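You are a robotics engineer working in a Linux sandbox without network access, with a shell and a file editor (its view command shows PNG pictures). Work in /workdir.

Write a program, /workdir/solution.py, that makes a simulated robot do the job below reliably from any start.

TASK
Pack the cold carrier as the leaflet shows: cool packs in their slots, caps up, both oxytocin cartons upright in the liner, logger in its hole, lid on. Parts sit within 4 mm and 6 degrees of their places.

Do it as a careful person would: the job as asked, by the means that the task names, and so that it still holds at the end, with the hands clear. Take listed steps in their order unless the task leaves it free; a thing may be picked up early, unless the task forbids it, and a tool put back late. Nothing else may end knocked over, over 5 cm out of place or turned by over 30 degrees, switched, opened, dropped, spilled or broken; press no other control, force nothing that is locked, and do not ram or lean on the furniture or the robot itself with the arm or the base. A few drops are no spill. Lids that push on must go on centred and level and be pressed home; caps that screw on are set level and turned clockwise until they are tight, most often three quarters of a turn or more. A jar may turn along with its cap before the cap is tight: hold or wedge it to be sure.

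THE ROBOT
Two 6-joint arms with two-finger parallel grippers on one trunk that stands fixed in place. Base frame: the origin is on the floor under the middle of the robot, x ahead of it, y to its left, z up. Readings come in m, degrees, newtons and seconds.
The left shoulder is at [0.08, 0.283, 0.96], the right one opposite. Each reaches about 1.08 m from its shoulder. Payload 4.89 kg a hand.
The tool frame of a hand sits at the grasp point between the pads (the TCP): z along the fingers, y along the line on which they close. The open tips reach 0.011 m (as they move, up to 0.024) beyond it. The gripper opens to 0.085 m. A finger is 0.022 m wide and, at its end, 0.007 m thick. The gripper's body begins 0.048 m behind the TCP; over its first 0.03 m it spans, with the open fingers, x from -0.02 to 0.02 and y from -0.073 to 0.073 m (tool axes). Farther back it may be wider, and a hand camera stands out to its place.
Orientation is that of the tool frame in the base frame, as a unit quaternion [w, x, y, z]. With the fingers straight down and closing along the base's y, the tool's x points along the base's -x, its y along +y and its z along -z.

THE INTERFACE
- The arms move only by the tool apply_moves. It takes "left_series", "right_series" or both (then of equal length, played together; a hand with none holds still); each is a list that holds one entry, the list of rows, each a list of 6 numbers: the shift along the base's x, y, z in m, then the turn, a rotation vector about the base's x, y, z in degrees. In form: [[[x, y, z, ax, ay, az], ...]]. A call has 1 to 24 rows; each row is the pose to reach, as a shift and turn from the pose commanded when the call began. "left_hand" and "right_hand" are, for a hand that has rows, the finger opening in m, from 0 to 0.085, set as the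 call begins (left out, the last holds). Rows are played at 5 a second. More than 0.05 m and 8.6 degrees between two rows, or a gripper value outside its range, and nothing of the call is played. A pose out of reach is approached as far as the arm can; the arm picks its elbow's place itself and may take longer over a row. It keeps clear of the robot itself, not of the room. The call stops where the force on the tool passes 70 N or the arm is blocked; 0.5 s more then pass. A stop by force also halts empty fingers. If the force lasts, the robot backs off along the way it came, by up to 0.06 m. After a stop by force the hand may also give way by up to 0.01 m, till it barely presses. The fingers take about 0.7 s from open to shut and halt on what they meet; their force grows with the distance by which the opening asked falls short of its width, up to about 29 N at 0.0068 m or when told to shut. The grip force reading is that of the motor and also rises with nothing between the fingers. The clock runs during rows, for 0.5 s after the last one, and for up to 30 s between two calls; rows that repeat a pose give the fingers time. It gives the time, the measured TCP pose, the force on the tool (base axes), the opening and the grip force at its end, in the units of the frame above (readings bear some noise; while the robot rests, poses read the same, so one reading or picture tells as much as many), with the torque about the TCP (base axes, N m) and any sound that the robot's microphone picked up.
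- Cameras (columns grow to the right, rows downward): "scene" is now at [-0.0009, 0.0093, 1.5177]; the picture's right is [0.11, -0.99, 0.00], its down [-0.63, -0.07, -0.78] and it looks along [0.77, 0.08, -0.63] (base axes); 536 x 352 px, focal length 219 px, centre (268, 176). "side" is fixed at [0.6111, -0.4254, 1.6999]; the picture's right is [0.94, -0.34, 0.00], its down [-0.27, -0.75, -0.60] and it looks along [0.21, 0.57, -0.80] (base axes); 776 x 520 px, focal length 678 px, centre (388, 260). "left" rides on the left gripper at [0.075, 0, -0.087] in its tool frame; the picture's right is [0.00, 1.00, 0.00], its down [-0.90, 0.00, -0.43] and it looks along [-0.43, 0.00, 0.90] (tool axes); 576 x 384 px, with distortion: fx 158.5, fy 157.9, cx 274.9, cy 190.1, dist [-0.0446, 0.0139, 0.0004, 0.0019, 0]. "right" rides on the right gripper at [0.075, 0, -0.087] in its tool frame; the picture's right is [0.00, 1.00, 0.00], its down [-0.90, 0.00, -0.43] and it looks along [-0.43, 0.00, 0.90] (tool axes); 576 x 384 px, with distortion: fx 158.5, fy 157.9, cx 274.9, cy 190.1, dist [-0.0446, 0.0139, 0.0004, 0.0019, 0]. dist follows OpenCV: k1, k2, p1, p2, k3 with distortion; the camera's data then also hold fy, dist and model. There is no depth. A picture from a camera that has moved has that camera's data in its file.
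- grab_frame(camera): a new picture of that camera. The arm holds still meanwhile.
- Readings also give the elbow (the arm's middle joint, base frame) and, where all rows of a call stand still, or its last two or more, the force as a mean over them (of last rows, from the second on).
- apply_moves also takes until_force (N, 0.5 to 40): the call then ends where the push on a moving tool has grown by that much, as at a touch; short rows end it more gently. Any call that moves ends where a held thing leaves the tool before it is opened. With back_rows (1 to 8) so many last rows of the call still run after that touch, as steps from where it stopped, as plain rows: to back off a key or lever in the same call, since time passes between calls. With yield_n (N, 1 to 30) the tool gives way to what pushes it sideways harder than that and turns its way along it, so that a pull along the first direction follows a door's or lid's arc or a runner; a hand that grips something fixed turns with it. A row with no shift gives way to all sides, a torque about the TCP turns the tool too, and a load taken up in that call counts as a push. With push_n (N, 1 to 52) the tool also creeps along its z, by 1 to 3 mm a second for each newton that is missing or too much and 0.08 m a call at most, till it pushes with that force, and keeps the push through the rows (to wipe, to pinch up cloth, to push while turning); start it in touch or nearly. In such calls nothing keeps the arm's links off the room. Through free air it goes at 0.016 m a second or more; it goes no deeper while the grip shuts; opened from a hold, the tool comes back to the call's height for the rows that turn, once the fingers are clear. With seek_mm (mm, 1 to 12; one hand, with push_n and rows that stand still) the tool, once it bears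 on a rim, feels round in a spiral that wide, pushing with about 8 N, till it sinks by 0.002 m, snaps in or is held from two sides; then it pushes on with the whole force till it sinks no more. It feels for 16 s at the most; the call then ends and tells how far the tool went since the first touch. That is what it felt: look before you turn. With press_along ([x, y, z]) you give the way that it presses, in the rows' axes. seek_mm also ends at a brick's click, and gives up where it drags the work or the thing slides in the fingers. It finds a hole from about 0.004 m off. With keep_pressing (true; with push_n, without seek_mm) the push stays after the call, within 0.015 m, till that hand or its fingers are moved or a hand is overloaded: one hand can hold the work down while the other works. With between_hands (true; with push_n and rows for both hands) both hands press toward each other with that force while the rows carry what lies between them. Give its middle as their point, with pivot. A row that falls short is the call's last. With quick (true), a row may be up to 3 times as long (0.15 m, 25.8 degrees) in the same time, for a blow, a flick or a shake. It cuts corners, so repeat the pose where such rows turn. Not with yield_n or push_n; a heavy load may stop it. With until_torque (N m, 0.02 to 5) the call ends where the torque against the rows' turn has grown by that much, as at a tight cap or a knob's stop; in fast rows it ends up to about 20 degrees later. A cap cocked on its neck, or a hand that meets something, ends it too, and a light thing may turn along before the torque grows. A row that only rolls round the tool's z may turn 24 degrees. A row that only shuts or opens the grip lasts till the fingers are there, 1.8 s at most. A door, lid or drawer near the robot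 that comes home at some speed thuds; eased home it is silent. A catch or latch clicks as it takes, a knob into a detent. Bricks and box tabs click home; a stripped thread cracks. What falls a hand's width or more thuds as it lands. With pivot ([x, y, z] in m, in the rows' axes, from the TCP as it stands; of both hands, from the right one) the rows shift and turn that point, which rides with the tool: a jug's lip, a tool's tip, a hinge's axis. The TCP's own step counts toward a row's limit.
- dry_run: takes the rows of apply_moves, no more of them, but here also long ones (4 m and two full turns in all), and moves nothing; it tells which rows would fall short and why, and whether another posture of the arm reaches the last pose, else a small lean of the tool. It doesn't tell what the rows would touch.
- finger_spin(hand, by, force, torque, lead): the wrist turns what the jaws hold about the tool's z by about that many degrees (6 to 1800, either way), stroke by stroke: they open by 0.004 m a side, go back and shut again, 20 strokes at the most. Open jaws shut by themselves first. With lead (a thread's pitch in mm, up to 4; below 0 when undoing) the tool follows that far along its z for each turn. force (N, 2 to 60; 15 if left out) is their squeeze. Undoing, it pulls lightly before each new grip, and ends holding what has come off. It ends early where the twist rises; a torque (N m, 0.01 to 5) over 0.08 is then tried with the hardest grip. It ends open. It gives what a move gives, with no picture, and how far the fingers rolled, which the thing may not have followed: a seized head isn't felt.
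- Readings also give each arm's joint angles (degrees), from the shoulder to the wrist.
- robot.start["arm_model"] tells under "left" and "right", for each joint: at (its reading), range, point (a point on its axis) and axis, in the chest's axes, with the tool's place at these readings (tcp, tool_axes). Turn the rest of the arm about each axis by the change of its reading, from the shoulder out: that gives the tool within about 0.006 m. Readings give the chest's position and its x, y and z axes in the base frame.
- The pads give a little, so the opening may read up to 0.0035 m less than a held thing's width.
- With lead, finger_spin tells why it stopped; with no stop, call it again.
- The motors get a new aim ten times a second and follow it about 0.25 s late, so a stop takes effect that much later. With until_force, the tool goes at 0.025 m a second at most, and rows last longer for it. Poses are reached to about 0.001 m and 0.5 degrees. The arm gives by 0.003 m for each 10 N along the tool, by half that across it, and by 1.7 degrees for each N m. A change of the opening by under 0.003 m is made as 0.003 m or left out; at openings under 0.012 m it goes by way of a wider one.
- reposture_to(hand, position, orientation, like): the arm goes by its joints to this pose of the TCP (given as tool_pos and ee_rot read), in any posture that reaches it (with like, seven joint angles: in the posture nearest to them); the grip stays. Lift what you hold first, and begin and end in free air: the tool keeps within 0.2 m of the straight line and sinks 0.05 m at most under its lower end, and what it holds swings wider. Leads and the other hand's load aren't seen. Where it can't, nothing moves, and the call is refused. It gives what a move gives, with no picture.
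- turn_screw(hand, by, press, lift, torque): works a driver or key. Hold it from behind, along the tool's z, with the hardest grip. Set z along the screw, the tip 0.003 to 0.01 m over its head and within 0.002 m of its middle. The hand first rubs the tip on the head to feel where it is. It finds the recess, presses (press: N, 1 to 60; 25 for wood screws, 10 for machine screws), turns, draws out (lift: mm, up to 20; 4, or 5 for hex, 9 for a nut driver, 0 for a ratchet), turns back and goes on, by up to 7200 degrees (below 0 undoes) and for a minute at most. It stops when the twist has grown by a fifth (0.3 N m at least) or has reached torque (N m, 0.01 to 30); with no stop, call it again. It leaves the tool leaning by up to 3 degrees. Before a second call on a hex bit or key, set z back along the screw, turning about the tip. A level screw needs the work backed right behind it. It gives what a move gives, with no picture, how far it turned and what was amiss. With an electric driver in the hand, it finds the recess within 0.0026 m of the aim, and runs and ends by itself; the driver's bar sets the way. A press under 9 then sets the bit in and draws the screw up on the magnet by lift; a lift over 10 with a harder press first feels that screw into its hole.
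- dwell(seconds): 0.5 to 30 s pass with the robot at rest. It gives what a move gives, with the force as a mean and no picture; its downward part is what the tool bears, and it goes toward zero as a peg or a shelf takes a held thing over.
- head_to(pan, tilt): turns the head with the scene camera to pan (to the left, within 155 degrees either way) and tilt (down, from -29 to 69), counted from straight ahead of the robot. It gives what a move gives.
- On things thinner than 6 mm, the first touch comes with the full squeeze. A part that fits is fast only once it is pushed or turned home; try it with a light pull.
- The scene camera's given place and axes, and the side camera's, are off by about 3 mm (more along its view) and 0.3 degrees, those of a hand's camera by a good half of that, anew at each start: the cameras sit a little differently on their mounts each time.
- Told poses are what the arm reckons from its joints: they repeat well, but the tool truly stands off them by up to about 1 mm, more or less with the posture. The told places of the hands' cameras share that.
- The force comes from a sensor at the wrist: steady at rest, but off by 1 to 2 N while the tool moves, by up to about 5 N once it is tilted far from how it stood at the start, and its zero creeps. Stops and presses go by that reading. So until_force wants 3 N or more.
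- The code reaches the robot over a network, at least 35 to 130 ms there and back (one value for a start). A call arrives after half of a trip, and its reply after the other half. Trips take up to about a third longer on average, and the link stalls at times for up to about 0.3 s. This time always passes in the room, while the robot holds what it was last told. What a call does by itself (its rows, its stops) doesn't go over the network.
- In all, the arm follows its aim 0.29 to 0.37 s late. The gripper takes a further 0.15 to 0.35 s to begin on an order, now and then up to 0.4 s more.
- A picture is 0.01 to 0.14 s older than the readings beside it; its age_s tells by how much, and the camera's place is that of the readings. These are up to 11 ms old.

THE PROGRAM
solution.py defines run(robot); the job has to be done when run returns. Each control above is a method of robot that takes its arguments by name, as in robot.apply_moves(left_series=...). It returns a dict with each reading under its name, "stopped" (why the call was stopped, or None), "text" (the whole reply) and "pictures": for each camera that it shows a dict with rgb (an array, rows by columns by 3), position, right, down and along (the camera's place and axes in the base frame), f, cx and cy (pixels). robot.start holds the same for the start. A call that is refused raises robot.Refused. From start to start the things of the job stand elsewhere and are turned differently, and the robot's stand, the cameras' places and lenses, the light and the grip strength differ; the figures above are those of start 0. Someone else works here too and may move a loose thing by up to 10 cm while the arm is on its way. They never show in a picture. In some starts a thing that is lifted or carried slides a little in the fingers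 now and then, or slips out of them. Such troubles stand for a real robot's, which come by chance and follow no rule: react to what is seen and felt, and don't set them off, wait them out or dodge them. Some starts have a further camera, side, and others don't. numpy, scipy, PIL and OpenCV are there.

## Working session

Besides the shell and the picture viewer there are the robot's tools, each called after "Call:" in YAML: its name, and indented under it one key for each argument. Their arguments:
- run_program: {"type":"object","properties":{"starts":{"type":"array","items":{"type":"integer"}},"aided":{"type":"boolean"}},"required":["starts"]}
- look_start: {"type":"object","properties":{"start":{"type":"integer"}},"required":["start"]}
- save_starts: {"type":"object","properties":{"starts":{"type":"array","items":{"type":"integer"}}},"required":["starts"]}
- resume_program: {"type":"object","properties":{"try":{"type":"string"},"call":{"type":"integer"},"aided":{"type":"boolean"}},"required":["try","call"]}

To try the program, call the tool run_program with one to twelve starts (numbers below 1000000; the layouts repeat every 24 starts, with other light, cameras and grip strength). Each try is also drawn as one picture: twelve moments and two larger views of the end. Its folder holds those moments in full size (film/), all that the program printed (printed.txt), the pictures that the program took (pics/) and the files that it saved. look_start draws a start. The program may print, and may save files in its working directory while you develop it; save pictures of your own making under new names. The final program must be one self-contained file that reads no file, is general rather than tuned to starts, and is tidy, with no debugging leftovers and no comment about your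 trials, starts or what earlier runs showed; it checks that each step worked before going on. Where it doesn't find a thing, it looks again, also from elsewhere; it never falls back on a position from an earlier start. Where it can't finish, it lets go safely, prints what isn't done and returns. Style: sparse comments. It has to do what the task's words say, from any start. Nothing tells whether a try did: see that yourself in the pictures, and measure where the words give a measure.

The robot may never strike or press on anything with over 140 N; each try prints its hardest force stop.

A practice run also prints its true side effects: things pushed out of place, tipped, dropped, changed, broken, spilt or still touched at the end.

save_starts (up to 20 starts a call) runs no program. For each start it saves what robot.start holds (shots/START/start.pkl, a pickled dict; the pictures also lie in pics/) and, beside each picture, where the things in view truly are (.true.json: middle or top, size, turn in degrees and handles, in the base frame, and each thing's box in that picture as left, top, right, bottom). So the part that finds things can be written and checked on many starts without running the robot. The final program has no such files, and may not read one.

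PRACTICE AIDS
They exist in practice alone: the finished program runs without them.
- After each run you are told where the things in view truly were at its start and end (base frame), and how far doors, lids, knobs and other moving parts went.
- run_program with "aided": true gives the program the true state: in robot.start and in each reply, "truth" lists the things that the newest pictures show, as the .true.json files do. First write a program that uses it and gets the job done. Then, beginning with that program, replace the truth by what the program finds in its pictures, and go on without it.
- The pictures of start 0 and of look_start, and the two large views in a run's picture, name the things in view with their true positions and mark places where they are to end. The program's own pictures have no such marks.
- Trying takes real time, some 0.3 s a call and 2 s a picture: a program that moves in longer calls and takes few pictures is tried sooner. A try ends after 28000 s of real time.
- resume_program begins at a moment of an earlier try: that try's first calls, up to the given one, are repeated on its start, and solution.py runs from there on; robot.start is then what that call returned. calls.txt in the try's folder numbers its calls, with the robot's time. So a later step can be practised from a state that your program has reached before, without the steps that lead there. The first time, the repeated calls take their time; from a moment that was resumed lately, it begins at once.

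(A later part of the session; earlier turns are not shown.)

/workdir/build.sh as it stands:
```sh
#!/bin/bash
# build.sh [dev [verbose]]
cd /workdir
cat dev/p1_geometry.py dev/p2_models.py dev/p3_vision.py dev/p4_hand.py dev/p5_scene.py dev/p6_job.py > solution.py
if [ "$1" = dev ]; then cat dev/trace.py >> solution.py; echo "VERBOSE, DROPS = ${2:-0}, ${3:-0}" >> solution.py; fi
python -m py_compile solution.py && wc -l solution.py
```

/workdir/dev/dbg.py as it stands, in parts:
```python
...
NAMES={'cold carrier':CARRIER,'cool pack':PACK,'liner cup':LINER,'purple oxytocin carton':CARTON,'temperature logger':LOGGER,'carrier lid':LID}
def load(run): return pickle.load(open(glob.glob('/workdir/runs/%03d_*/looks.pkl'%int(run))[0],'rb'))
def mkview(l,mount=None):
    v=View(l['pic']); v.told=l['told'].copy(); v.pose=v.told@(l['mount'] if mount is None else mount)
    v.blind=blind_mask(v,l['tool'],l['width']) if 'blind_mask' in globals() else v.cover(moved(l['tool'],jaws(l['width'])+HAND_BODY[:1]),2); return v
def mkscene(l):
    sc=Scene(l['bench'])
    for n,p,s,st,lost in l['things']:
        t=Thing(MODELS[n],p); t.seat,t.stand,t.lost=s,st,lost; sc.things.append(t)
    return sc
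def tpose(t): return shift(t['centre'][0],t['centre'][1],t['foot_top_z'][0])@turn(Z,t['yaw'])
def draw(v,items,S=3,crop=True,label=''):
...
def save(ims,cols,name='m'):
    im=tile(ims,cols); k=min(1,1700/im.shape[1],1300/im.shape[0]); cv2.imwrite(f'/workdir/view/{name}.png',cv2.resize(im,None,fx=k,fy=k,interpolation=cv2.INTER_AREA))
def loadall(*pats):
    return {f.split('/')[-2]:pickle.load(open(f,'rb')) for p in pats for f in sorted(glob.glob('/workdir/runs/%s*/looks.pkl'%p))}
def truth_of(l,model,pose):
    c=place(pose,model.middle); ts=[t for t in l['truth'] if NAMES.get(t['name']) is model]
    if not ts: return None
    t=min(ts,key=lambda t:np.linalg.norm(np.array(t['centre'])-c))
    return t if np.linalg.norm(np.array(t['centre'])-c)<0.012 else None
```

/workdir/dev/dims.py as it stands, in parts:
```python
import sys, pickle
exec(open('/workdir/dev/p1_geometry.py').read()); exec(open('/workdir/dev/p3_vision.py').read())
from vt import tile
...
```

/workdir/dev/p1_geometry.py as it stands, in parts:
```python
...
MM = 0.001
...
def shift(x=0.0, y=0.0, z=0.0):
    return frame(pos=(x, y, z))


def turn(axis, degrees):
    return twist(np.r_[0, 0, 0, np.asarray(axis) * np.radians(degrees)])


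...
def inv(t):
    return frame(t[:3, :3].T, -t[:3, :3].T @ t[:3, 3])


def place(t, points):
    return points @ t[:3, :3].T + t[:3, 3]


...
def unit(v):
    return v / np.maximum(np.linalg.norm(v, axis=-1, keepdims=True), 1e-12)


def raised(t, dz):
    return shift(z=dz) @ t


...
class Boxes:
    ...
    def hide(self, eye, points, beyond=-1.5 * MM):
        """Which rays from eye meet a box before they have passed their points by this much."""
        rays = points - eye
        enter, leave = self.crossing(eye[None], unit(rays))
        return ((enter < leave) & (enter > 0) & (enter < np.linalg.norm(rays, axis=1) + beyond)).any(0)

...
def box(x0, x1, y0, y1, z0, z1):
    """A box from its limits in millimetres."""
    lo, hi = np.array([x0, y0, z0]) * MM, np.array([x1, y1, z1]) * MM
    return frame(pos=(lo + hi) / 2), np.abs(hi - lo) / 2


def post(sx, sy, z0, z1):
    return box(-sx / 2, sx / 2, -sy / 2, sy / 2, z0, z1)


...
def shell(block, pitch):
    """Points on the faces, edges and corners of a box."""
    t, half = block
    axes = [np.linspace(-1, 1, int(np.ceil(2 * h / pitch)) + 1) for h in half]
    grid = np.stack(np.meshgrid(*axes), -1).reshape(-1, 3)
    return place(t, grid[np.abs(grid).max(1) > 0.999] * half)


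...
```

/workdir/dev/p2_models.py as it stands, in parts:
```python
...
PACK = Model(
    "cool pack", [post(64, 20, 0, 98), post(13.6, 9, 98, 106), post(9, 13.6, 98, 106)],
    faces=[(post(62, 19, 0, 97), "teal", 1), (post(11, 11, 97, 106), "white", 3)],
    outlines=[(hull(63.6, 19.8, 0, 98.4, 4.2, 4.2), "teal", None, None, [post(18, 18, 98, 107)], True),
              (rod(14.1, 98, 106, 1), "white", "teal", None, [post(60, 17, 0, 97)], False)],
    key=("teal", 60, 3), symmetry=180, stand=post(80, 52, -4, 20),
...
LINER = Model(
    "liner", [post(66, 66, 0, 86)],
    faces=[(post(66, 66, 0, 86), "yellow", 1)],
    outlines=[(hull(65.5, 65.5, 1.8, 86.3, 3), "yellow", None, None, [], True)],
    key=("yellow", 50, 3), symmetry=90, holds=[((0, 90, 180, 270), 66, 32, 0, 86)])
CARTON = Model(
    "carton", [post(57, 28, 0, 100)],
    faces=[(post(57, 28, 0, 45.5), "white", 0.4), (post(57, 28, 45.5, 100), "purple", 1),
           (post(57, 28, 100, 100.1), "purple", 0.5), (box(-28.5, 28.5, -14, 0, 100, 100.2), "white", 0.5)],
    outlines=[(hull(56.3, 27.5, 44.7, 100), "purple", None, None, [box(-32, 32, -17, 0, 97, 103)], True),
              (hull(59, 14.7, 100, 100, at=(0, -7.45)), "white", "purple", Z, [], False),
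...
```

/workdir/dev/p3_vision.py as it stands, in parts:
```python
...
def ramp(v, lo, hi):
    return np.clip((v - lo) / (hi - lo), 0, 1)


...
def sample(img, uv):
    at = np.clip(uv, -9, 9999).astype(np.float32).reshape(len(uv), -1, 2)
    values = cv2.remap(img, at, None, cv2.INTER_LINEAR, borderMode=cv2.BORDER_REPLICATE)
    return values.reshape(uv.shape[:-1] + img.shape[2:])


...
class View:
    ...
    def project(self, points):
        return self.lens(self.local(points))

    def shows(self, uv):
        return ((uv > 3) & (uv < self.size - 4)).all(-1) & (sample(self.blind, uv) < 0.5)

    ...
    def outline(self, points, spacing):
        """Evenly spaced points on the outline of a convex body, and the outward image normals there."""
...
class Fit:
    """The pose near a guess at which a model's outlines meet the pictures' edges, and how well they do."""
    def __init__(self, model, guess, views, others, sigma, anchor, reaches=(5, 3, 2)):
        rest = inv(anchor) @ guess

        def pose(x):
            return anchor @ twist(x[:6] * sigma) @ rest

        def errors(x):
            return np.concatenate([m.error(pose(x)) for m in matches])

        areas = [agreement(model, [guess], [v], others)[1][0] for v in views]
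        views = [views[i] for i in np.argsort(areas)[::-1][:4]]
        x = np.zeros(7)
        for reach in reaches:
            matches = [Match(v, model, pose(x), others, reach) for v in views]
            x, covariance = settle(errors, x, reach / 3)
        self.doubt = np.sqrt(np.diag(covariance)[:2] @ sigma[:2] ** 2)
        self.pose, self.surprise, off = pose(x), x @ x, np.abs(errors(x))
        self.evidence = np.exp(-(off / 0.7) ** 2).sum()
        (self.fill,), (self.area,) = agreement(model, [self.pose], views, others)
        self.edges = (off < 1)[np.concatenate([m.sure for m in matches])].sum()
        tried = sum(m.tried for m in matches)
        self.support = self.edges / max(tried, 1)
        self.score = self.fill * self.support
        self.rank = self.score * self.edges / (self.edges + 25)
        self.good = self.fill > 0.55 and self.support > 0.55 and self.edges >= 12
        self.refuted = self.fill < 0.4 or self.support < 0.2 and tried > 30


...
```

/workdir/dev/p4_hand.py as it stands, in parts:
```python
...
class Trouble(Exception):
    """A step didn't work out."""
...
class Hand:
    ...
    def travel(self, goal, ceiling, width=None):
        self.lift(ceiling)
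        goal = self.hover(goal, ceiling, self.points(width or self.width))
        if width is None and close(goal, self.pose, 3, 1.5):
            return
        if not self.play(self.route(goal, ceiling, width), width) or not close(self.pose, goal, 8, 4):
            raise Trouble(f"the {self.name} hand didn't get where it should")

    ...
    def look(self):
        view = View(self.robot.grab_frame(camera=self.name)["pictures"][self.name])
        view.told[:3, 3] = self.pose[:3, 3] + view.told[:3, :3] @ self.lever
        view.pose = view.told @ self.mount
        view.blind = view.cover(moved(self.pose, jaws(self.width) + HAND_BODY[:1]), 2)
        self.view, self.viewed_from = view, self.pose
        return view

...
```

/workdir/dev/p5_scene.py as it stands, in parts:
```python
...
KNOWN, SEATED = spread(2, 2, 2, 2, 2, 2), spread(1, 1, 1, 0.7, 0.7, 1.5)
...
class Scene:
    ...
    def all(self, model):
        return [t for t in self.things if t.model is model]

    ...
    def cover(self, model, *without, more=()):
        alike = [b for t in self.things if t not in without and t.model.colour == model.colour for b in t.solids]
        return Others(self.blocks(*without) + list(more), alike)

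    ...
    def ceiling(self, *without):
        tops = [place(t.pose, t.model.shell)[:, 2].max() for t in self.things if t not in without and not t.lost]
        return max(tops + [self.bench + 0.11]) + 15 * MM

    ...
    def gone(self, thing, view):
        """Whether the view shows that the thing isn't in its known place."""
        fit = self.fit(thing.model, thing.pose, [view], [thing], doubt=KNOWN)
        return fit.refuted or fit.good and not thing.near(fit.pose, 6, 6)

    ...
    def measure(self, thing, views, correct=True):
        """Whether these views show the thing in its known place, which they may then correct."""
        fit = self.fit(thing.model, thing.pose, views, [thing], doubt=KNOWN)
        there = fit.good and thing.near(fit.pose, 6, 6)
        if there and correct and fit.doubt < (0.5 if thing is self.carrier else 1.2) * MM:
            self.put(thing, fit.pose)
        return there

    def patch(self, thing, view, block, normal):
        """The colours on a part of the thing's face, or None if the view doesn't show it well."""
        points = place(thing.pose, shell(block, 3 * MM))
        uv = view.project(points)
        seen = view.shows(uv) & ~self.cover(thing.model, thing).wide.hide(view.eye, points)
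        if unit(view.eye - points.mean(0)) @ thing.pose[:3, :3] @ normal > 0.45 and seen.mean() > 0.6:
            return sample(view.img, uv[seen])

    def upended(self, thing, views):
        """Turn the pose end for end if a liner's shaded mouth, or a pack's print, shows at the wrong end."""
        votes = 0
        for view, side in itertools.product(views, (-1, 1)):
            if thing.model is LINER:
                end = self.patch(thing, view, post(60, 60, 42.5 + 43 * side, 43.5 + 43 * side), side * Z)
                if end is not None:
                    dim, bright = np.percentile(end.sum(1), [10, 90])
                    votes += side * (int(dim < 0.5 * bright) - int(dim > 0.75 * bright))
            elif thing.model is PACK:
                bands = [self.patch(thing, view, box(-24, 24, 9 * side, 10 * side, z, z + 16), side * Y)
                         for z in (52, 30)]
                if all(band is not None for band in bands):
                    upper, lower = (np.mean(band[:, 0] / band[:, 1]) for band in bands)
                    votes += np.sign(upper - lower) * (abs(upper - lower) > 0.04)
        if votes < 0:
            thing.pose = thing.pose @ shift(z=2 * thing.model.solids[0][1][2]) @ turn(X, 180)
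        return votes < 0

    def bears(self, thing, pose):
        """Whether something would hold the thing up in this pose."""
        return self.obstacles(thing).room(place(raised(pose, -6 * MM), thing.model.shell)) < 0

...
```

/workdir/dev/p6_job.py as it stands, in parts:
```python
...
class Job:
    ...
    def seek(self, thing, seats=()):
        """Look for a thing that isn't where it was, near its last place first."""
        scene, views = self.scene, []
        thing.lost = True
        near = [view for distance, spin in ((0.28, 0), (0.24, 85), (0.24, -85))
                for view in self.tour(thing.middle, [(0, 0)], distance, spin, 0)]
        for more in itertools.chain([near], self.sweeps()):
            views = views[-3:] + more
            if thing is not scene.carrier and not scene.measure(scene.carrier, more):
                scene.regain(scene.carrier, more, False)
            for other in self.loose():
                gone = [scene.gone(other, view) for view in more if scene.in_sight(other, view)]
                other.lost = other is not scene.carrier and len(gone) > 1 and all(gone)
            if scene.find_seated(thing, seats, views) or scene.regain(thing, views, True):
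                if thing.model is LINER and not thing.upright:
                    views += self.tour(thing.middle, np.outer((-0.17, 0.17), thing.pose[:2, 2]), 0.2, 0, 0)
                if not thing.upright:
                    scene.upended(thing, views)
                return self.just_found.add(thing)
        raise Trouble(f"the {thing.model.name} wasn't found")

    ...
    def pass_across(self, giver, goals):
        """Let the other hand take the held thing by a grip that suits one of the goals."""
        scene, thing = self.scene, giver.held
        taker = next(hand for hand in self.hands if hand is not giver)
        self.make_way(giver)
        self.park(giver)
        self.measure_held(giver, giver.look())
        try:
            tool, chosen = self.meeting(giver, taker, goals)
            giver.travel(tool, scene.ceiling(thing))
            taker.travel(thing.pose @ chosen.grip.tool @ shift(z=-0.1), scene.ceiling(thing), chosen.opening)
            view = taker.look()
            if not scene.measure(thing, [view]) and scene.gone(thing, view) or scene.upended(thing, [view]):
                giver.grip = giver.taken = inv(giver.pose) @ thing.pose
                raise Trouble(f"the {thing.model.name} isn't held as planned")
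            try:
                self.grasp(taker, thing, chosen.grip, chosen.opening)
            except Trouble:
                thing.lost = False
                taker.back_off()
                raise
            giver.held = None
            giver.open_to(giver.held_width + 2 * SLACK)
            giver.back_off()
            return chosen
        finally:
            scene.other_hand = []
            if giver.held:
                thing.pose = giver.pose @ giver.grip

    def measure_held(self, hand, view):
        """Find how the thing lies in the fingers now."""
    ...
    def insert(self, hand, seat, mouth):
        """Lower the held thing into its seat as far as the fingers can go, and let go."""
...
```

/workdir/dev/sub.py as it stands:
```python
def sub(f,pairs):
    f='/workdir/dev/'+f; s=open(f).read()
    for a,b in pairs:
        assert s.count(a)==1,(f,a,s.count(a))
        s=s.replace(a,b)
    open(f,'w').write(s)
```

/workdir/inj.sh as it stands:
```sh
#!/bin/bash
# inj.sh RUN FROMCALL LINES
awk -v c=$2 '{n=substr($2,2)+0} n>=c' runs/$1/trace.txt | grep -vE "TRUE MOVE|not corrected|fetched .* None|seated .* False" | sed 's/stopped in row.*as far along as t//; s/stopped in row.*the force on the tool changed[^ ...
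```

View /workdir/view/m.png

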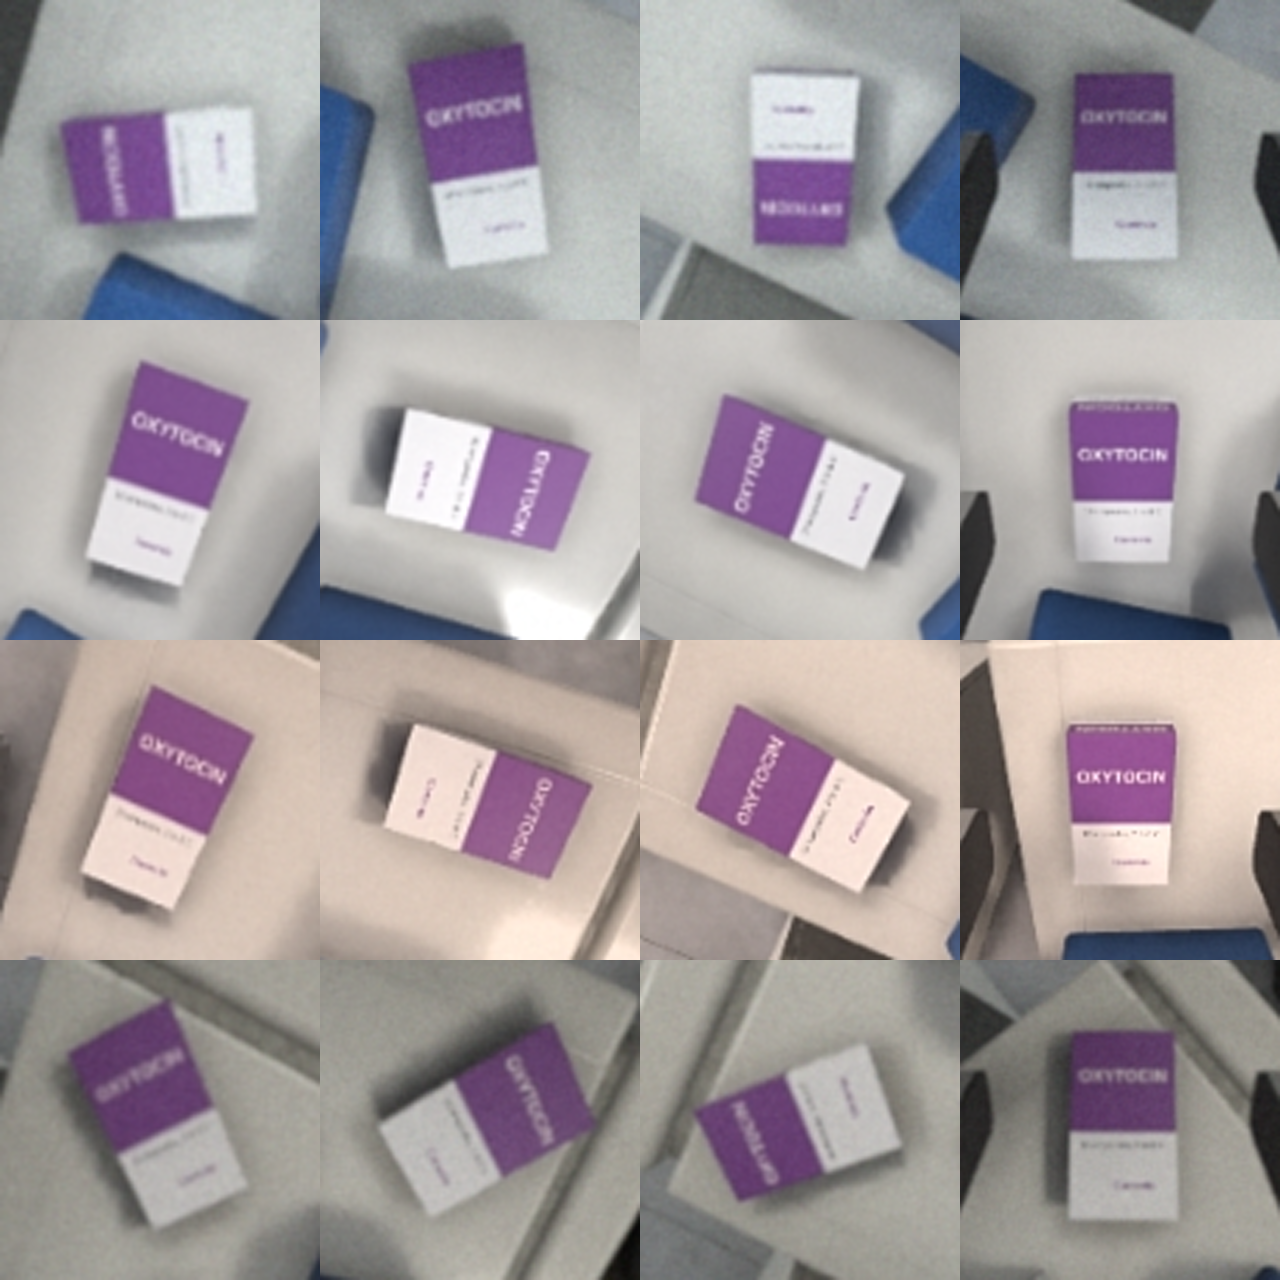

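```bash
cd /workdir && cat > /tmp/v.py <<'EOF'
exec(open('/workdir/dev/dbg.py').read())
R=loadall('015_start0','015_start12','015_start3','019_start29','019_start32')
for name,L in R.items():
    prof={}
    for l in L[14:]:
        if not l['things']: continue
        sc=mkscene(l); v=mkview(l)
        for t in sc.all(CARTON):
            if t.seat is not None or t.lost or not truth_of(l,CARTON,t.pose): continue
            for f,(w,d) in enumerate(((24,14),(11,28.5),(24,14),(11,28.5))):
                T=t.pose@turn(Z,90*f)
                if unit(v.eye-t.middle)@T[:3,1]<0.45: continue
                P=place(T,np.array([(x,d,z) for z in range(4,44,2) for x in np.linspace(-w,w,25)])*MM); uv=v.project(P)
                if not (v.shows(uv)&~sc.cover(CARTON,t).wide.hide(v.eye,P)).all(): continue
                c=sample(v.img,uv); r=(c[:,0]/c[:,1]).reshape(20,-1); r=np.percentile(r,90,axis=1)-np.median(r)
                prof.setdefault((f,bool(t.upright)),[]).append(r)
    for k,p in prof.items(): print(name,k,len(p),np.round(np.mean(p,0)*100).astype(int))
print(list(range(4,44,2)))
L=loadall('019_start33')['019_start33']; ims=[]
for l in L:
    if 236<=l['call']<=245 or l['call']==250:
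        sc=mkscene(l); v=mkview(l); th=[t for t in sc.all(CARTON) if t.seat is None][0]
        tr=min([t for t in l['truth'] if 'carton' in t['name']],key=lambda t:-t['centre'][0]); p=tpose(tr)
        f=Fit(CARTON,p,[v],sc.cover(CARTON,th),SEATED,raised(p,0.05))
        ims.append(cv2.resize(draw(v,[(CARTON,p,sc.cover(CARTON,th))],S=8,label='%.2f %.2f %d'%(f.fill,f.support,f.edges)),(450,450)))
save(ims,4)
EOF
python /tmp/v.py; grep -h "seated carton" runs/01[5-9]*/trace.txt | grep -v "False 0.[01]s" | awk '{print $5,$0}' | cut -c1-130 | grep -o "fill.*n [0-9]*" | awk '{print $6}' | sort -n | tr '\n' ' '
```

```text
015_start0 (1, True) 6 [1 1 1 1 1 1 1 1 0 0 0 1 1 1 1 1 1 1 2 5]
015_start0 (2, True) 12 [0 0 0 0 0 1 2 2 2 1 1 0 0 0 0 0 0 0 1 3]
015_start12 (1, True) 6 [ 1  1  1  1  0  0  0  0  0  0  0  0  0  1  1  1  2  3  7 12]
015_start12 (0, True) 6 [1 1 1 1 2 3 4 3 1 1 1 0 0 0 0 0 0 1 2 7]
015_start12 (2, True) 10 [1 1 1 1 1 2 2 3 2 1 0 0 0 0 0 1 1 2 2 4]
015_start3 (1, True) 8 [2 2 1 1 1 1 1 1 1 1 1 1 1 1 1 1 1 1 2 5]
015_start3 (2, True) 8 [1 0 0 0 1 1 2 3 2 1 1 1 0 1 1 1 1 1 2 4]
015_start3 (3, True) 1 [1 1 1 1 1 0 1 1 1 1 1 1 1 0 0 0 1 1 1 3]
019_start29 (3, True) 1 [1 1 2 1 1 1 1 1 1 1 1 0 0 0 0 0 0 0 0 1]
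019_start29 (1, True) 2 [ 0 -1  0  0  1  1  1  1  1  0  1  1  1  1  1  1  1  2  3  3]
019_start29 (2, True) 4 [1 1 1 2 2 2 3 3 2 1 1 1 1 0 0 1 1 1 3 6]
019_start29 (0, True) 1 [1 1 1 0 1 1 2 3 2 1 1 1 0 0 1 1 0 0 1 3]
019_start32 (1, True) 13 [1 1 1 1 1 1 1 1 0 0 0 1 0 1 1 0 0 1 2 3]
019_start32 (0, True) 9 [0 0 1 1 2 3 3 3 1 0 0 0 0 0 0 0 1 1 3 8]
019_start32 (2, True) 11 [1 0 0 1 1 1 2 2 1 1 0 0 0 0 0 0 1 1 3 5]
019_start32 (3, True) 2 [1 1 1 1 1 0 0 0 1 1 1 0 0 0 0 0 0 1 1 2]
019_start32 (0, False) 7 [0 0 0 0 0 2 5 5 2 1 0 0 0 0 0 0 0 0 1 2]
[4, 6, 8, 10, 12, 14, 16, 18, 20, 22, 24, 26, 28, 30, 32, 34, 36, 38, 40, 42]
8 8 8 8 8 8 8 8 8 9 9 9 9 9 9 9 10 10 10 10 10 10 10 11 11 11 14 24 25 26 26 26 26 26 26 26 27 27 27 27 28 28 28 28 28 28 30 30 30 30 30 30 30 30 31 31 31 31 31 31 31 33 46 63 
```

View /workdir/view/m.png

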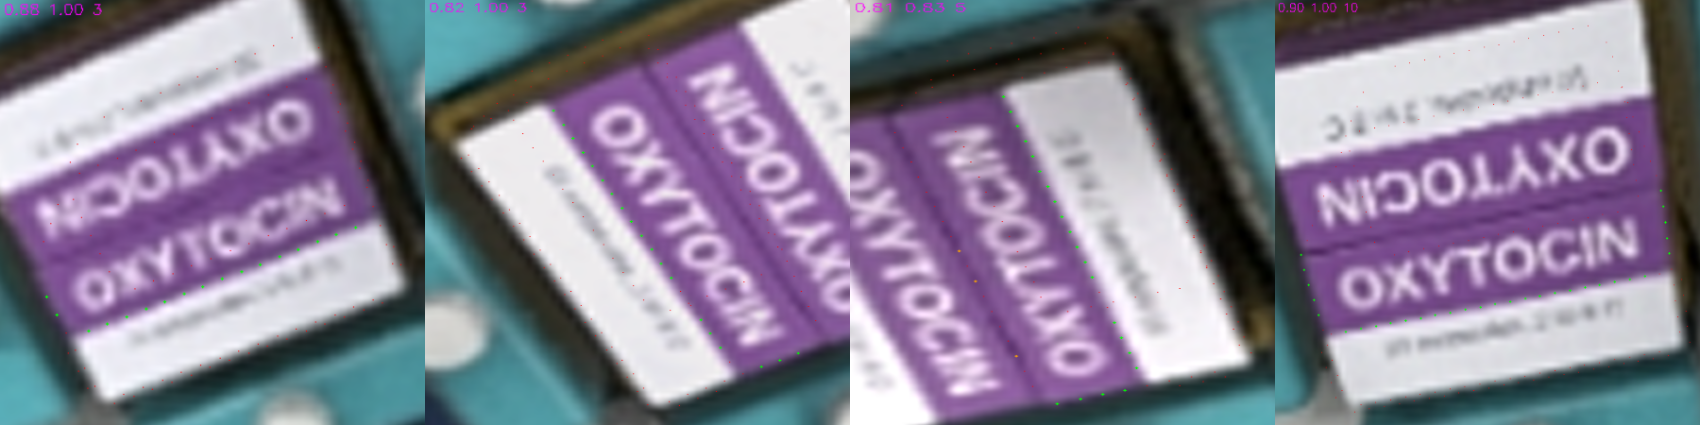

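```bash
cd /workdir && cat > /tmp/v.py <<'EOF'
exec(open('/workdir/dev/dbg.py').read())
def contrast(v,model,pose,q):
    p,n=v.outline(place(pose,model.outlines[-1][0]),2.5)
    if not len(p): return np.nan
    uv=v.project(p); ok=v.shows(uv)
    if ok.mean()<0.7: return np.nan
    a,b=(sample(v.img,uv+s*1.5*n).sum(1) for s in(-1,1))
    return np.percentile((np.abs(a-b)/(a+b))[ok],q)
for f in sorted(glob.glob('/workdir/runs/01[689]*/looks.pkl')):
    L=pickle.load(open(f,'rb')); out={}; seen=set()
    for i,l in enumerate(L[14:],14):
        if not l['things']: continue
        key=np.round(l['tool'],2).tobytes()
        if key in seen: continue
        seen.add(key); v=None
        for tr in l['truth']:
            m=NAMES.get(tr['name'])
            if m not in (PACK,CARTON) or not 88<tr['tilt']<92 or tr['centre'][2]>0.89: continue
            mid={PACK:49.2,CARTON:72.75}[m]*2*MM
            cands=[p for l2 in L[i:i+6] for n,p,s,st,lost in l2['things'] if n==m.name and not lost]
            cands=[q for p in cands for q in(p,p@shift(z=mid)@turn(X,180)) if np.linalg.norm(place(q,m.middle)-tr['centre'])<0.004]
            if not cands: continue
            v=v or mkview(l); p=cands[0]
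            if np.linalg.norm(v.eye-tr['centre'])>0.36: continue
            out.setdefault(m.name,[]).append('%.0f/%.0f'%tuple(1000*contrast(v,m,q,35) for q in(p,p@shift(z=mid)@turn(X,180))))
    for k,o in out.items(): print(f.split('/')[-2],k,' '.join(o[:16]))
EOF
python /tmp/v.py
```

```text
016_start10 cool pack nan/nan nan/nan nan/nan 101/10 56/10 139/27 47/nan 24/nan 161/22 142/16 144/35 31/98 62/185 147/40 56/77 16/32
016_start25 cool pack 48/46 9/44 nan/43 nan/36 2/109 2/157 7/7 11/14 4/10 60/8 42/nan 61/26
016_start29 cool pack 6/19 53/35 104/20 10/52 19/32 15/12 29/3 4/9 44/14 4/36 17/9 5/27 4/29 14/8 3/33 nan/60
016_start30 cool pack nan/45 33/38 83/21 nan/nan 8/41 14/45
018_start22 carton 179/14 109/16 207/15 63/26 15/12
018_start27 cool pack 74/21 24/37 48/17 168/12 108/nan nan/nan 35/20 73/14 30/18 17/35 11/78 19/nan 41/37 33/22 21/25 10/50
018_start29 cool pack 60/11 42/144 100/31 126/nan 155/nan 15/54 156/13 nan/nan 39/62 34/24 47/40 87/10 177/9 80/7 32/70 nan/28
018_start30 cool pack 72/30 106/9 139/10 86/6 161/8 101/5 140/12 122/7 50/8 63/95 83/11 130/18 15/74 14/28 27/4 10/80
019_start29 cool pack 90/21 87/108 144/27 54/81 nan/54 166/122 113/103 nan/9 258/116 265/102 nan/56 237/100 nan/42 280/138 222/127 nan/20
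019_start29 carton 129/7 164/11 118/12 118/10 nan/7 126/5 113/6 122/6 nan/7 nan/6
019_start31 carton 97/9 120/8 96/9 132/13 nan/8
019_start32 carton 193/4 164/3 223/3 66/2 nan/4 106/3 125/3 134/2 108/nan 26/nan 73/3 150/4 219/3 97/5 118/2 12/2
019_start33 carton 253/9 243/9 225/5 64/14 nan/29 116/13 105/9 132/8 95/8 47/nan
```

```bash
cd /workdir && python - <<'EOF'
import sys; sys.path.insert(0,'/workdir/dev')
from sub import sub
s=open('/workdir/dev/p5_scene.py').read()
a=s.index("    def patch(self"); b=s.index("    def bears(self")
s=s[:a]+'''    def upended(self, thing, views):
        """Turn the pose end for end if the views show the thing's telltale at the other end."""
        if thing.model not in TELLTALES or thing.upright and thing.model is not LINER:
            return False
        (telltale, pivot), others = TELLTALES[thing.model], self.cover(thing.model, thing)
        turned = thing.pose @ shift(z=2 * pivot) @ turn(X, 180)
        wrong = sum(telltale(turned, view, others) - telltale(thing.pose, view, others) for view in views) > 0.7
        if wrong:
            thing.pose = turned
        return wrong

'''+s[b:]
open('/workdir/dev/p5_scene.py','w').write(s)
s=open('/workdir/dev/p3_vision.py').read()
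s=s.rstrip('\n')+'''


def patch(pose, block, normal, view, others):
    """The colours on a part of a thing's face, or None if the view doesn't show it well."""
    points = place(pose, shell(block, 3 * MM))
    uv = view.project(points)
    seen = view.shows(uv) & ~others.wide.hide(view.eye, points)
    if unit(view.eye - points.mean(0)) @ pose[:3, :3] @ normal > 0.45 and seen.mean() > 0.6:
        return sample(view.img, uv[seen])


def shaded_mouth(pose, view, others):
    rgb = patch(pose, post(60, 60, 85, 86), Z, view, others)
    if rgb is None:
        return 0
    dim, bright = np.percentile(rgb.sum(1), [10, 90])
    return int(dim < 0.5 * bright) - int(dim > 0.75 * bright)


def pale_print(pose, view, others):
    bands = [patch(pose, box(-24, 24, 9 * side, 10 * side, 52, 68), side * Y, view, others) for side in (-1, 1)]
    return sum(2 * ramp(np.mean(rgb[:, 0] / rgb[:, 1]), 0.52, 0.68) - 1 for rgb in bands if rgb is not None)


def white_foot(pose, view, others):
    points, normals = view.outline(place(pose, CARTON.outlines[-1][0]), 2.5)
    if not len(points):
        return 0
    uv = view.project(points)
    seen = view.shows(uv) & ~others.wide.hide(view.eye, points)
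    inner, outer = (sample(view.img, uv + d * normals).sum(1) for d in (-1.5, 1.5))
    step = np.abs(inner - outer) / (inner + outer + 0.01)
    return 2 * ramp(np.percentile(step[seen], 35), 0.01, 0.07) - 1 if seen.mean() > 0.6 else 0


# For things that look much the same end for end: what votes for a pose (-1 to 1), and the height they turn about.
TELLTALES = {LINER: (shaded_mouth, 43 * MM), PACK: (pale_print, 49.2 * MM), CARTON: (white_foot, 72.5 * MM)}

'''
open('/workdir/dev/p3_vision.py','w').write(s)
sub('p3_vision.py',[("self.support > 0.55 and self.edges >= 12","self.support > 0.55 and self.edges + (off < 1).sum() >= 24")])
sub('p6_job.py',[("""                if not thing.upright:
                    scene.upended(thing, views)
""","""                scene.upended(thing, views)
"""),
("""            taker.travel(thing.pose @ chosen.grip.tool @ shift(z=-0.1), scene.ceiling(thing), chosen.opening)
            view = taker.look()
            if not scene.measure(thing, [view]) and scene.gone(thing, view) or scene.upended(thing, [view]):
                giver.grip = giver.taken = inv(giver.pose) @ thing.pose
                raise Trouble(f"the {thing.model.name} isn't held as planned")
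""","""            self.measure_held(giver, giver.look())
            taker.travel(thing.pose @ chosen.grip.tool @ shift(z=-0.1), scene.ceiling(thing), chosen.opening)
            if scene.upended(thing, [taker.look()]):
                giver.grip = giver.taken = inv(giver.pose) @ thing.pose
                raise Trouble(f"the {thing.model.name} is held by the wrong end")
            self.measure_held(giver, giver.look())
""")])
EOF
cat > /tmp/v.py <<'EOF'
exec(open('/workdir/dev/dbg.py').read())
import collections
for f in sorted(glob.glob('/workdir/runs/01[89]*/looks.pkl')):
    L=pickle.load(open(f,'rb')); c=collections.Counter(); seen=set()
    for i,l in enumerate(L[14:],14):
        key=np.round(l['tool'],2).tobytes()
        if not l['things'] or key in seen: continue
        seen.add(key); v=None; sc=mkscene(l)
        for tr in l['truth']:
            m=NAMES.get(tr['name'])
            if m not in TELLTALES or not 88<tr['tilt']<92 or tr['centre'][2]>0.89 or m is LINER: continue
            mid=TELLTALES[m][1]*2
            cands=[(k,p) for l2 in L[i:i+6] for k,(n,p,s,st,lost) in enumerate(l2['things']) if n==m.name and not lost]
            cands=[(k,q) for k,p in cands for q in(p,p@shift(z=mid)@turn(X,180)) if np.linalg.norm(place(q,m.middle)-tr['centre'])<0.004]
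            if not cands: continue
            v=v or mkview(l); k,p=cands[0]; t=sc.things[k]; t.pose=p; a=sc.upended(t,[v]); t.pose=p@shift(z=mid)@turn(X,180); b=sc.upended(t,[v])
            c[(m.name,'near' if np.linalg.norm(v.eye-tr['centre'])<0.33 else 'far','FALSE' if a else 'fixed' if b else 'none')]+=1
    print(f.split('/')[-2],dict(c))
EOF
python /tmp/v.py; ./build.sh dev 1 103
```

```text
018_start22 {('carton', 'near', 'fixed'): 4, ('carton', 'near', 'none'): 1}
018_start27 {('cool pack', 'near', 'fixed'): 49, ('cool pack', 'near', 'none'): 2}
018_start29 {('cool pack', 'near', 'fixed'): 10, ('cool pack', 'near', 'none'): 38, ('cool pack', 'far', 'none'): 6, ('cool pack', 'far', 'fixed'): 1}
018_start30 {('cool pack', 'near', 'fixed'): 10, ('cool pack', 'far', 'fixed'): 9, ('cool pack', 'far', 'none'): 1, ('cool pack', 'near', 'none'): 2}
019_start27 {}
019_start29 {('cool pack', 'near', 'fixed'): 22, ('cool pack', 'near', 'none'): 5, ('carton', 'near', 'fixed'): 9, ('carton', 'far', 'fixed'): 1}
019_start31 {('carton', 'near', 'fixed'): 5}
019_start32 {('carton', 'near', 'fixed'): 15, ('carton', 'far', 'fixed'): 2, ('carton', 'near', 'none'): 2}
019_start33 {('carton', 'near', 'fixed'): 7, ('carton', 'near', 'none'): 2, ('carton', 'far', 'fixed'): 1}
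1786 solution.py
```

Call:
run_program:
  starts: [31,33,34,35,36,37]
  aided: true

```text
start 31: the program ran to its end; ended at 545 s after 236 calls; force stops 0; side effects: cc box1 on the floor; picture: runs/020_start31/film.png
truly, at the start (base frame, m): cold carrier middle [0.754, 0.052, 0.897], turned -82.0 degrees; cool pack middle [0.675, 0.203, 0.907], turned -90.0 degrees; cool pack middle [0.727, 0.203, 0.907], turned -90.0 degrees; cool pack middle [0.779, 0.204, 0.907], turned -90.0 degrees; cool pack middle [0.831, 0.204, 0.907], turned -90.0 degrees; liner cup middle [0.708, -0.091, 0.893], turned -84.0 degrees; purple oxytocin carton middle [0.713, -0.182, 0.9], turned 19.0 degrees; purple oxytocin carton middle [0.797, -0.131, 0.9], turned -75.0 degrees; temperature logger middle [0.882, 0.108, 0.896], turned -93.0 degrees; carrier lid middle [0.929, -0.069, 0.886], turned -91.0 degrees; cool pack stand middle [0.753, 0.204, 0.862], turned -90.0 degrees
truly, at the end (base frame, m): cold carrier middle [0.754, 0.052, 0.897], turned -82.0 degrees; cool pack middle [0.709, 0.045, 0.917], turned -82.0 degrees; cool pack middle [0.748, 0.098, 0.917], turned -172.0 degrees; cool pack middle [0.801, 0.059, 0.917], turned -81.0 degrees; cool pack middle [0.762, 0.005, 0.917], turned -172.0 degrees; liner cup middle [0.754, 0.051, 0.907], turned 98.0 degrees; purple oxytocin carton middle [0.536, -0.314, 0.014], turned 128.0 degrees; purple oxytocin carton middle [0.797, -0.131, 0.9], turned -75.0 degrees; temperature logger middle [0.882, 0.108, 0.896], turned -93.0 degrees; carrier lid middle [0.929, -0.069, 0.886], turned -91.0 degrees; cool pack stand middle [0.753, 0.204, 0.862], turned -90.0 degrees
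Trying again: the cool pack has left the fingers
Trying again: injected
Trying again: the liner has left the fingers
Trying again: the carton has left the fingers
Not done (the carton wasn't found); still to pack: carton, logger, lid

start 33: the program ran to its end; ended at 809 s after 398 calls; force stops 0; side effects: none; picture: runs/020_start33/film.png
truly, at the start (base frame, m): cold carrier middle [0.758, 0.058, 0.897], turned -94.0 degrees; cool pack middle [0.682, 0.196, 0.907], turned -87.0 degrees; cool pack middle [0.734, 0.199, 0.907], turned -87.0 degrees; cool pack middle [0.785, 0.202, 0.907], turned -87.0 degrees; cool pack middle [0.837, 0.205, 0.907], turned -87.0 degrees; liner cup middle [0.71, -0.095, 0.893], turned -76.0 degrees; purple oxytocin carton middle [0.779, -0.19, 0.9], turned -8.0 degrees; purple oxytocin carton middle [0.81, -0.087, 0.9], turned -99.0 degrees; temperature logger middle [0.977, 0.088, 0.896], turned -122.0 degrees; carrier lid middle [0.924, -0.129, 0.886], turned -91.0 degrees; cool pack stand middle [0.76, 0.2, 0.862], turned -87.0 degrees
truly, at the end (base frame, m): cold carrier middle [0.758, 0.058, 0.897], turned -94.0 degrees; cool pack middle [0.711, 0.062, 0.917], turned -94.0 degrees; cool pack middle [0.762, 0.104, 0.917], turned 177.0 degrees; cool pack middle [0.756, 0.011, 0.917], turned 177.0 degrees; cool pack middle [0.804, 0.055, 0.917], turned -94.0 degrees; liner cup middle [0.757, 0.057, 0.907], turned -93.0 degrees; purple oxytocin carton middle [0.742, 0.057, 0.918], turned 86.0 degrees; purple oxytocin carton middle [0.772, 0.057, 0.918], turned -94.0 degrees; temperature logger middle [0.707, 0.013, 0.926], turned -61.0 degrees; carrier lid middle [0.757, 0.057, 0.972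], turned -94.0 degrees
Trying again: injected
Trying again: injected
Trying again: injected
Trying again: the carton doesn't go in
Trying again: injected

start 34: the program ran to its end; ended at 423 s after 205 calls; force stops 0; side effects: none; picture: runs/020_start34/film.png
truly, at the start (base frame, m): cold carrier middle [0.759, 0.08, 0.897], turned -87.0 degrees; cool pack middle [0.716, 0.22, 0.907], turned -79.0 degrees; cool pack middle [0.767, 0.23, 0.907], turned -79.0 degrees; cool pack middle [0.818, 0.24, 0.907], turned -79.0 degrees; cool pack middle [0.869, 0.25, 0.907], turned -79.0 degrees; liner cup middle [0.697, -0.076, 0.893], turned -100.0 degrees; purple oxytocin carton middle [0.742, -0.173, 0.9], turned 18.0 degrees; purple oxytocin carton middle [0.782, -0.099, 0.9], turned -73.0 degrees; temperature logger middle [0.929, 0.071, 0.896], turned -107.0 degrees; carrier lid middle [0.922, -0.116, 0.886], turned -88.0 degrees
truly, at the end (base frame, m): cold carrier middle [0.759, 0.08, 0.897], turned -87.0 degrees; cool pack middle [0.712, 0.077, 0.917], turned -87.0 degrees; cool pack middle [0.763, 0.033, 0.917], turned -177.0 degrees; cool pack middle [0.756, 0.126, 0.917], turned -177.0 degrees; cool pack middle [0.805, 0.083, 0.917], turned -87.0 degrees; liner cup middle [0.758, 0.08, 0.907], turned 3.0 degrees; purple oxytocin carton middle [0.743, 0.079, 0.918], turned -87.0 degrees; purple oxytocin carton middle [0.774, 0.079, 0.918], turned -87.0 degrees; temperature logger middle [0.713, 0.029, 0.926], turned -21.0 degrees; carrier lid middle [0.758, 0.08, 0.972], turned -87.0 degrees

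start 35: the program ran to its end; ended at 648 s after 257 calls; force stops 0; side effects: none; picture: runs/020_start35/film.png
truly, at the start (base frame, m): cold carrier middle [0.753, 0.065, 0.897], turned -84.0 degrees; cool pack middle [0.712, 0.205, 0.907], turned -82.0 degrees; cool pack middle [0.763, 0.212, 0.907], turned -82.0 degrees; cool pack middle [0.815, 0.22, 0.907], turned -82.0 degrees; cool pack middle [0.866, 0.227, 0.907], turned -82.0 degrees; liner cup middle [0.701, -0.074, 0.893], turned -110.0 degrees; purple oxytocin carton middle [0.698, -0.17, 0.9], turned 1.0 degrees; purple oxytocin carton middle [0.787, -0.098, 0.9], turned -73.0 degrees; temperature logger middle [0.984, 0.169, 0.896], turned -110.0 degrees; carrier lid middle [0.927, -0.105, 0.886], turned -89.0 degrees
truly, at the end (base frame, m): cold carrier middle [0.753, 0.065, 0.897], turned -84.0 degrees; cool pack middle [0.707, 0.061, 0.917], turned -85.0 degrees; cool pack middle [0.748, 0.111, 0.917], turned -174.0 degrees; cool pack middle [0.892, 0.092, 0.86], turned 14.0 degrees; cool pack middle [0.799, 0.071, 0.917], turned -85.0 degrees; liner cup middle [0.701, -0.074, 0.893], turned -110.0 degrees; purple oxytocin carton middle [0.698, -0.17, 0.9], turned 1.0 degrees; purple oxytocin carton middle [0.787, -0.098, 0.9], turned -73.0 degrees; temperature logger middle [0.968, 0.109, 0.892], turned -111.0 degrees; carrier lid middle [0.939, -0.113, 0.886], turned -60.0 degrees
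Trying again: injected
Trying again: the cool pack can't be gripped
Trying again: the cool pack can't be gripped
Trying again: the cool pack can't be gripped
Trying again: the cool pack can't be gripped
Trying again: the cool pack can't be gripped
Trying again: the cool pack can't be gripped
Trying again: the cool pack can't be gripped
Trying again: the cool pack can't be gripped
Trying again: the cool pack can't be gripped
Trying again: the cool pack can't be gripped
Trying again: the cool pack can't be gripped
Trying again: the cool pack can't be gripped
Trying again: the cool pack can't be gripped
Trying again: the cool pack can't be gripped
Trying again: the cool pack can't be gripped
Trying again: the cool pack can't be gripped
Trying again: the cool pack can't be gripped
Trying again: the cool pack can't be gripped
Not done (a cool pack wouldn't go in); still to pack: cool pack, liner, carton, logger, lid

start 36: the program ran to its end; ended at 670 s after 320 calls; force stops 0; side effects: none; picture: runs/020_start36/film.png
truly, at the start (base frame, m): cold carrier middle [0.739, 0.096, 0.897], turned -90.0 degrees; cool pack middle [0.742, 0.258, 0.907], turned -93.0 degrees; cool pack middle [0.793, 0.256, 0.907], turned -93.0 degrees; cool pack middle [0.845, 0.253, 0.907], turned -93.0 degrees; cool pack middle [0.897, 0.25, 0.907], turned -93.0 degrees; liner cup middle [0.701, -0.069, 0.893], turned -101.0 degrees; purple oxytocin carton middle [0.832, -0.194, 0.9], turned 2.0 degrees; purple oxytocin carton middle [0.783, -0.04, 0.9], turned -92.0 degrees; temperature logger middle [0.902, 0.132, 0.896], turned -95.0 degrees; carrier lid middle [0.922, -0.05, 0.886], turned -91.0 degrees
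truly, at the end (base frame, m): cold carrier middle [0.739, 0.096, 0.897], turned -90.0 degrees; cool pack middle [0.786, 0.095, 0.917], turned -91.0 degrees; cool pack middle [0.693, 0.097, 0.917], turned -92.0 degrees; cool pack middle [0.739, 0.143, 0.917], turned 179.0 degrees; cool pack middle [0.739, 0.049, 0.917], turned 178.0 degrees; liner cup middle [0.739, 0.096, 0.907], turned -1.0 degrees; purple oxytocin carton middle [0.752, 0.097, 0.918], turned 90.0 degrees; purple oxytocin carton middle [0.724, 0.095, 0.918], turned -90.0 degrees; temperature logger middle [0.69, 0.048, 0.926], turned -60.0 degrees; carrier lid middle [0.739, 0.095, 0.972], turned -90.0 degrees
Trying again: injected
Trying again: injected
Trying again: the liner isn't between the fingers
Trying again: injected

start 37: the program ran to its end; ended at 495 s after 240 calls; force stops 0; side effects: none; picture: runs/020_start37/film.png
truly, at the start (base frame, m): cold carrier middle [0.771, 0.048, 0.897], turned -89.0 degrees; cool pack middle [0.722, 0.229, 0.907], turned -82.0 degrees; cool pack middle [0.774, 0.236, 0.907], turned -82.0 degrees; cool pack middle [0.825, 0.244, 0.907], turned -82.0 degrees; cool pack middle [0.877, 0.251, 0.907], turned -82.0 degrees; liner cup middle [0.711, -0.095, 0.893], turned -101.0 degrees; purple oxytocin carton middle [0.835, -0.189, 0.9], turned 6.0 degrees; purple oxytocin carton middle [0.786, -0.095, 0.9], turned -101.0 degrees; temperature logger middle [0.953, 0.093, 0.896], turned -56.0 degrees; carrier lid middle [0.934, -0.031, 0.886], turned -90.0 degrees
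truly, at the end (base frame, m): cold carrier middle [0.771, 0.048, 0.897], turned -89.0 degrees; cool pack middle [0.725, 0.047, 0.917], turned -89.0 degrees; cool pack middle [0.771, 0.095, 0.917], turned -178.0 degrees; cool pack middle [0.818, 0.05, 0.917], turned -89.0 degrees; cool pack middle [0.774, 0.002, 0.917], turned -179.0 degrees; liner cup middle [0.771, 0.048, 0.907], turned -178.0 degrees; purple oxytocin carton middle [0.786, 0.05, 0.918], turned 91.0 degrees; purple oxytocin carton middle [0.757, 0.048, 0.918], turned -88.0 degrees; temperature logger middle [0.769, -0.087, 0.859], turned 146.0 degrees; carrier lid middle [0.772, 0.048, 0.972], turned -89.0 degrees
Trying again: injected
Trying again: injected
```

```bash
cd /workdir; grep -n "INJECT" runs/020_start37/trace.txt; n=$(grep "INJECT.*logger" runs/020_start37/trace.txt | awk '{print substr($2,2)}'); ./inj.sh 020_start37 $n 12; echo; grep -B4 -A2 "has left" runs/020_start31/trace.txt | sed 's/stopped in row/row/; s/the commanded pose.*one//' | cut -c1-200; ls runs/020_start31; tail -5 runs/020_start31/calls.txt
```

```text
62:  293 #144 NOTE INJECT topple carton 0.015
87:  419 #202 NOTE INJECT topple logger 0.015
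 419 #202 fetched logger ('left', '30s', 'cost 3.4 w 17.6/36 tilt 30', ([-6.1, 3.5, 85.8]))
 419 #202 NOTE INJECT topple logger 0.015
 429 #206 TROUBLE injected
 448 #215 seated logger True 0.1s [ 49.9 -48.6 31.9] fill 0.69 sup 0.63 n 46 err [-44.8 82.7 63.4] yaw -0.4 tilt 1.0/90
 448 #215 sought logger
 452 #217 measure lid d 0.19 fill 0.86 sup 0.91 n 167 err [-0.3 -1. -0.6] yaw 0.4 tilt 0.0/0
 458 #220 measure lid d 0.13 fill 0.87 sup 0.98 n 155 err [-0.4 -1.1 -0.2] yaw 0.5 tilt 0.1/0
 463 #222 fetched lid ('right', '10s', 'cost 2.7 w 70.0/85 tilt 25', ([ 0. , 2.8, 67.5]))
 465 #224 held fill 0.87 sup 0.97 n 222 took [ 0.1 0. -0. ] 2 err [ 0.3 -0.4 -0.6] yaw 0.5 tilt 0.8/1
 469 #227 held fill 0.87 sup 0.98 n 150 took [-0. 0. -0.1] 2 err [ 0.4 -0.7 -0.5] yaw 0.4 tilt 0.2/0
 469 #227 measure carrier d 0.20 fill 0.77 sup 0.38 n 35 BAD err [ 0.7 -0.5 -1.2] yaw 0.5 tilt 0.0/0
 473 #229 STOP right F [0.7, -0.8, -0.4] w 0.07 z 1.0034 

   68 #34 collect cool pack True 9.2s ['err [-1.3 -0.6 -0.1] yaw -0.4 tilt 0.0/0', 'err [-0.9  0.4 -1.1] yaw 0.6 tilt 0.1/0', 'err [-0.9  0.6 -0.5] yaw -0.3 tilt 0.1/0', 'err [-0.6 -0.1 -0.7] yaw -0.1
   82 #36   measure cool pack d 0.19 fill 0.97 sup 1.00 n 40 err [-0.5 -0.2 -1.3] yaw 0.1 tilt 0.0/0
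   86 #39   measure cool pack d 0.15 fill 0.96 sup 1.00 n 61 err [-0.6 -0.5 -1.3] yaw 0.1 tilt 0.0/0
   90 #41    STOP left row 5 (left hand): the held thing left the tool;  F [0.0, -0.5, 0.6] w 0.0552 z 1.023 
   91 #42 TROUBLE the cool pack has left the fingers
  102 #49 seated cool pack False 0.2s [-160.7  -55.9   80. ] [] err [-1.5  1.3 74.1] yaw -0.2 tilt 0.2/0
  102 #49   regain cool pack True 2.6s [0.675, 0.201, 0.906] err [-1.5  0.2 -0.7] yaw -0.3 tilt 0.0/0 ['0.93/0.97', '0.93/0.96', '0.93/0.95', '0.93/0.95']
--
  282 #143 sought liner
  290 #146   measure carrier d 0.28 fill 0.95 sup 0.66 n 113 err [ 1.1  1.  -2. ] yaw 0.3 tilt 0.1/0
  297 #149   measure liner d 0.14 fill 0.96 sup 1.00 n 160 err [ 0.5  0.  -0.3] yaw -3.1 tilt 90.0/90
  301 #151    STOP right row 7 (right hand): the held thing left the tool;  F [0.1, 0.4, -1.8] w 0.0573 z 1.0294 
  302 #152 TROUBLE the liner has left the fingers
  318 #160 seated liner False 0.0s [134.1 -54.7 159.8] [] err [ 31.3  36.3 115.1] yaw 34.8 tilt 90.0/0
  318 #160   regain liner True 1.3s [0.644, -0.122, 0.893] err [-0.8  0.4 -0.3] yaw -0.0 tilt 0.0/0 ['0.89/0.82', '0.87/0.83', '0.89/0.80', '0.86/0.81']
--
  370 #184   measure carton d 0.15 fill 0.90 sup 0.94 n 75 err [-0.6  2.  -1.5] yaw -0.2 tilt 0.0/0
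  375 #186 fetched carton ('right', '12s', 'cost 3.0 w 55.2/75 tilt 5', array([-0. , -0.9, 99.9]))
  375 #186 NOTE INJECT topple carton 0.015
  377 #187    STOP right row 5 (right hand): the held thing left the tool;  F [0.4, 0.1, -0.2] w 0.0461 z 1.0986 heard: thud
  378 #188 TROUBLE the carton has left the fingers
  390 #195 seated carton False 0.1s [225.1 -70.8 148.7] [] err [-82.1 -45.6 147.9] yaw 63.7 tilt 5.0/0
  390 #195   regain carton False 10.7s [0.715, -0.177, 1.048] err [-82.1 -45.6 147.9] yaw 63.7 tilt 5.0/0 ['0.99/0.57', '0.74/0.71', '0.75/0.67', '0.95/0.42']
calls.txt
film
film.png
looks.pkl
pics
printed.txt
solution.py
trace.txt
232 516.7 s grab_frame
233 518.8 s apply_moves
234 518.9 s grab_frame
235 542.6 s apply_moves
236 544.8 s apply_moves
```

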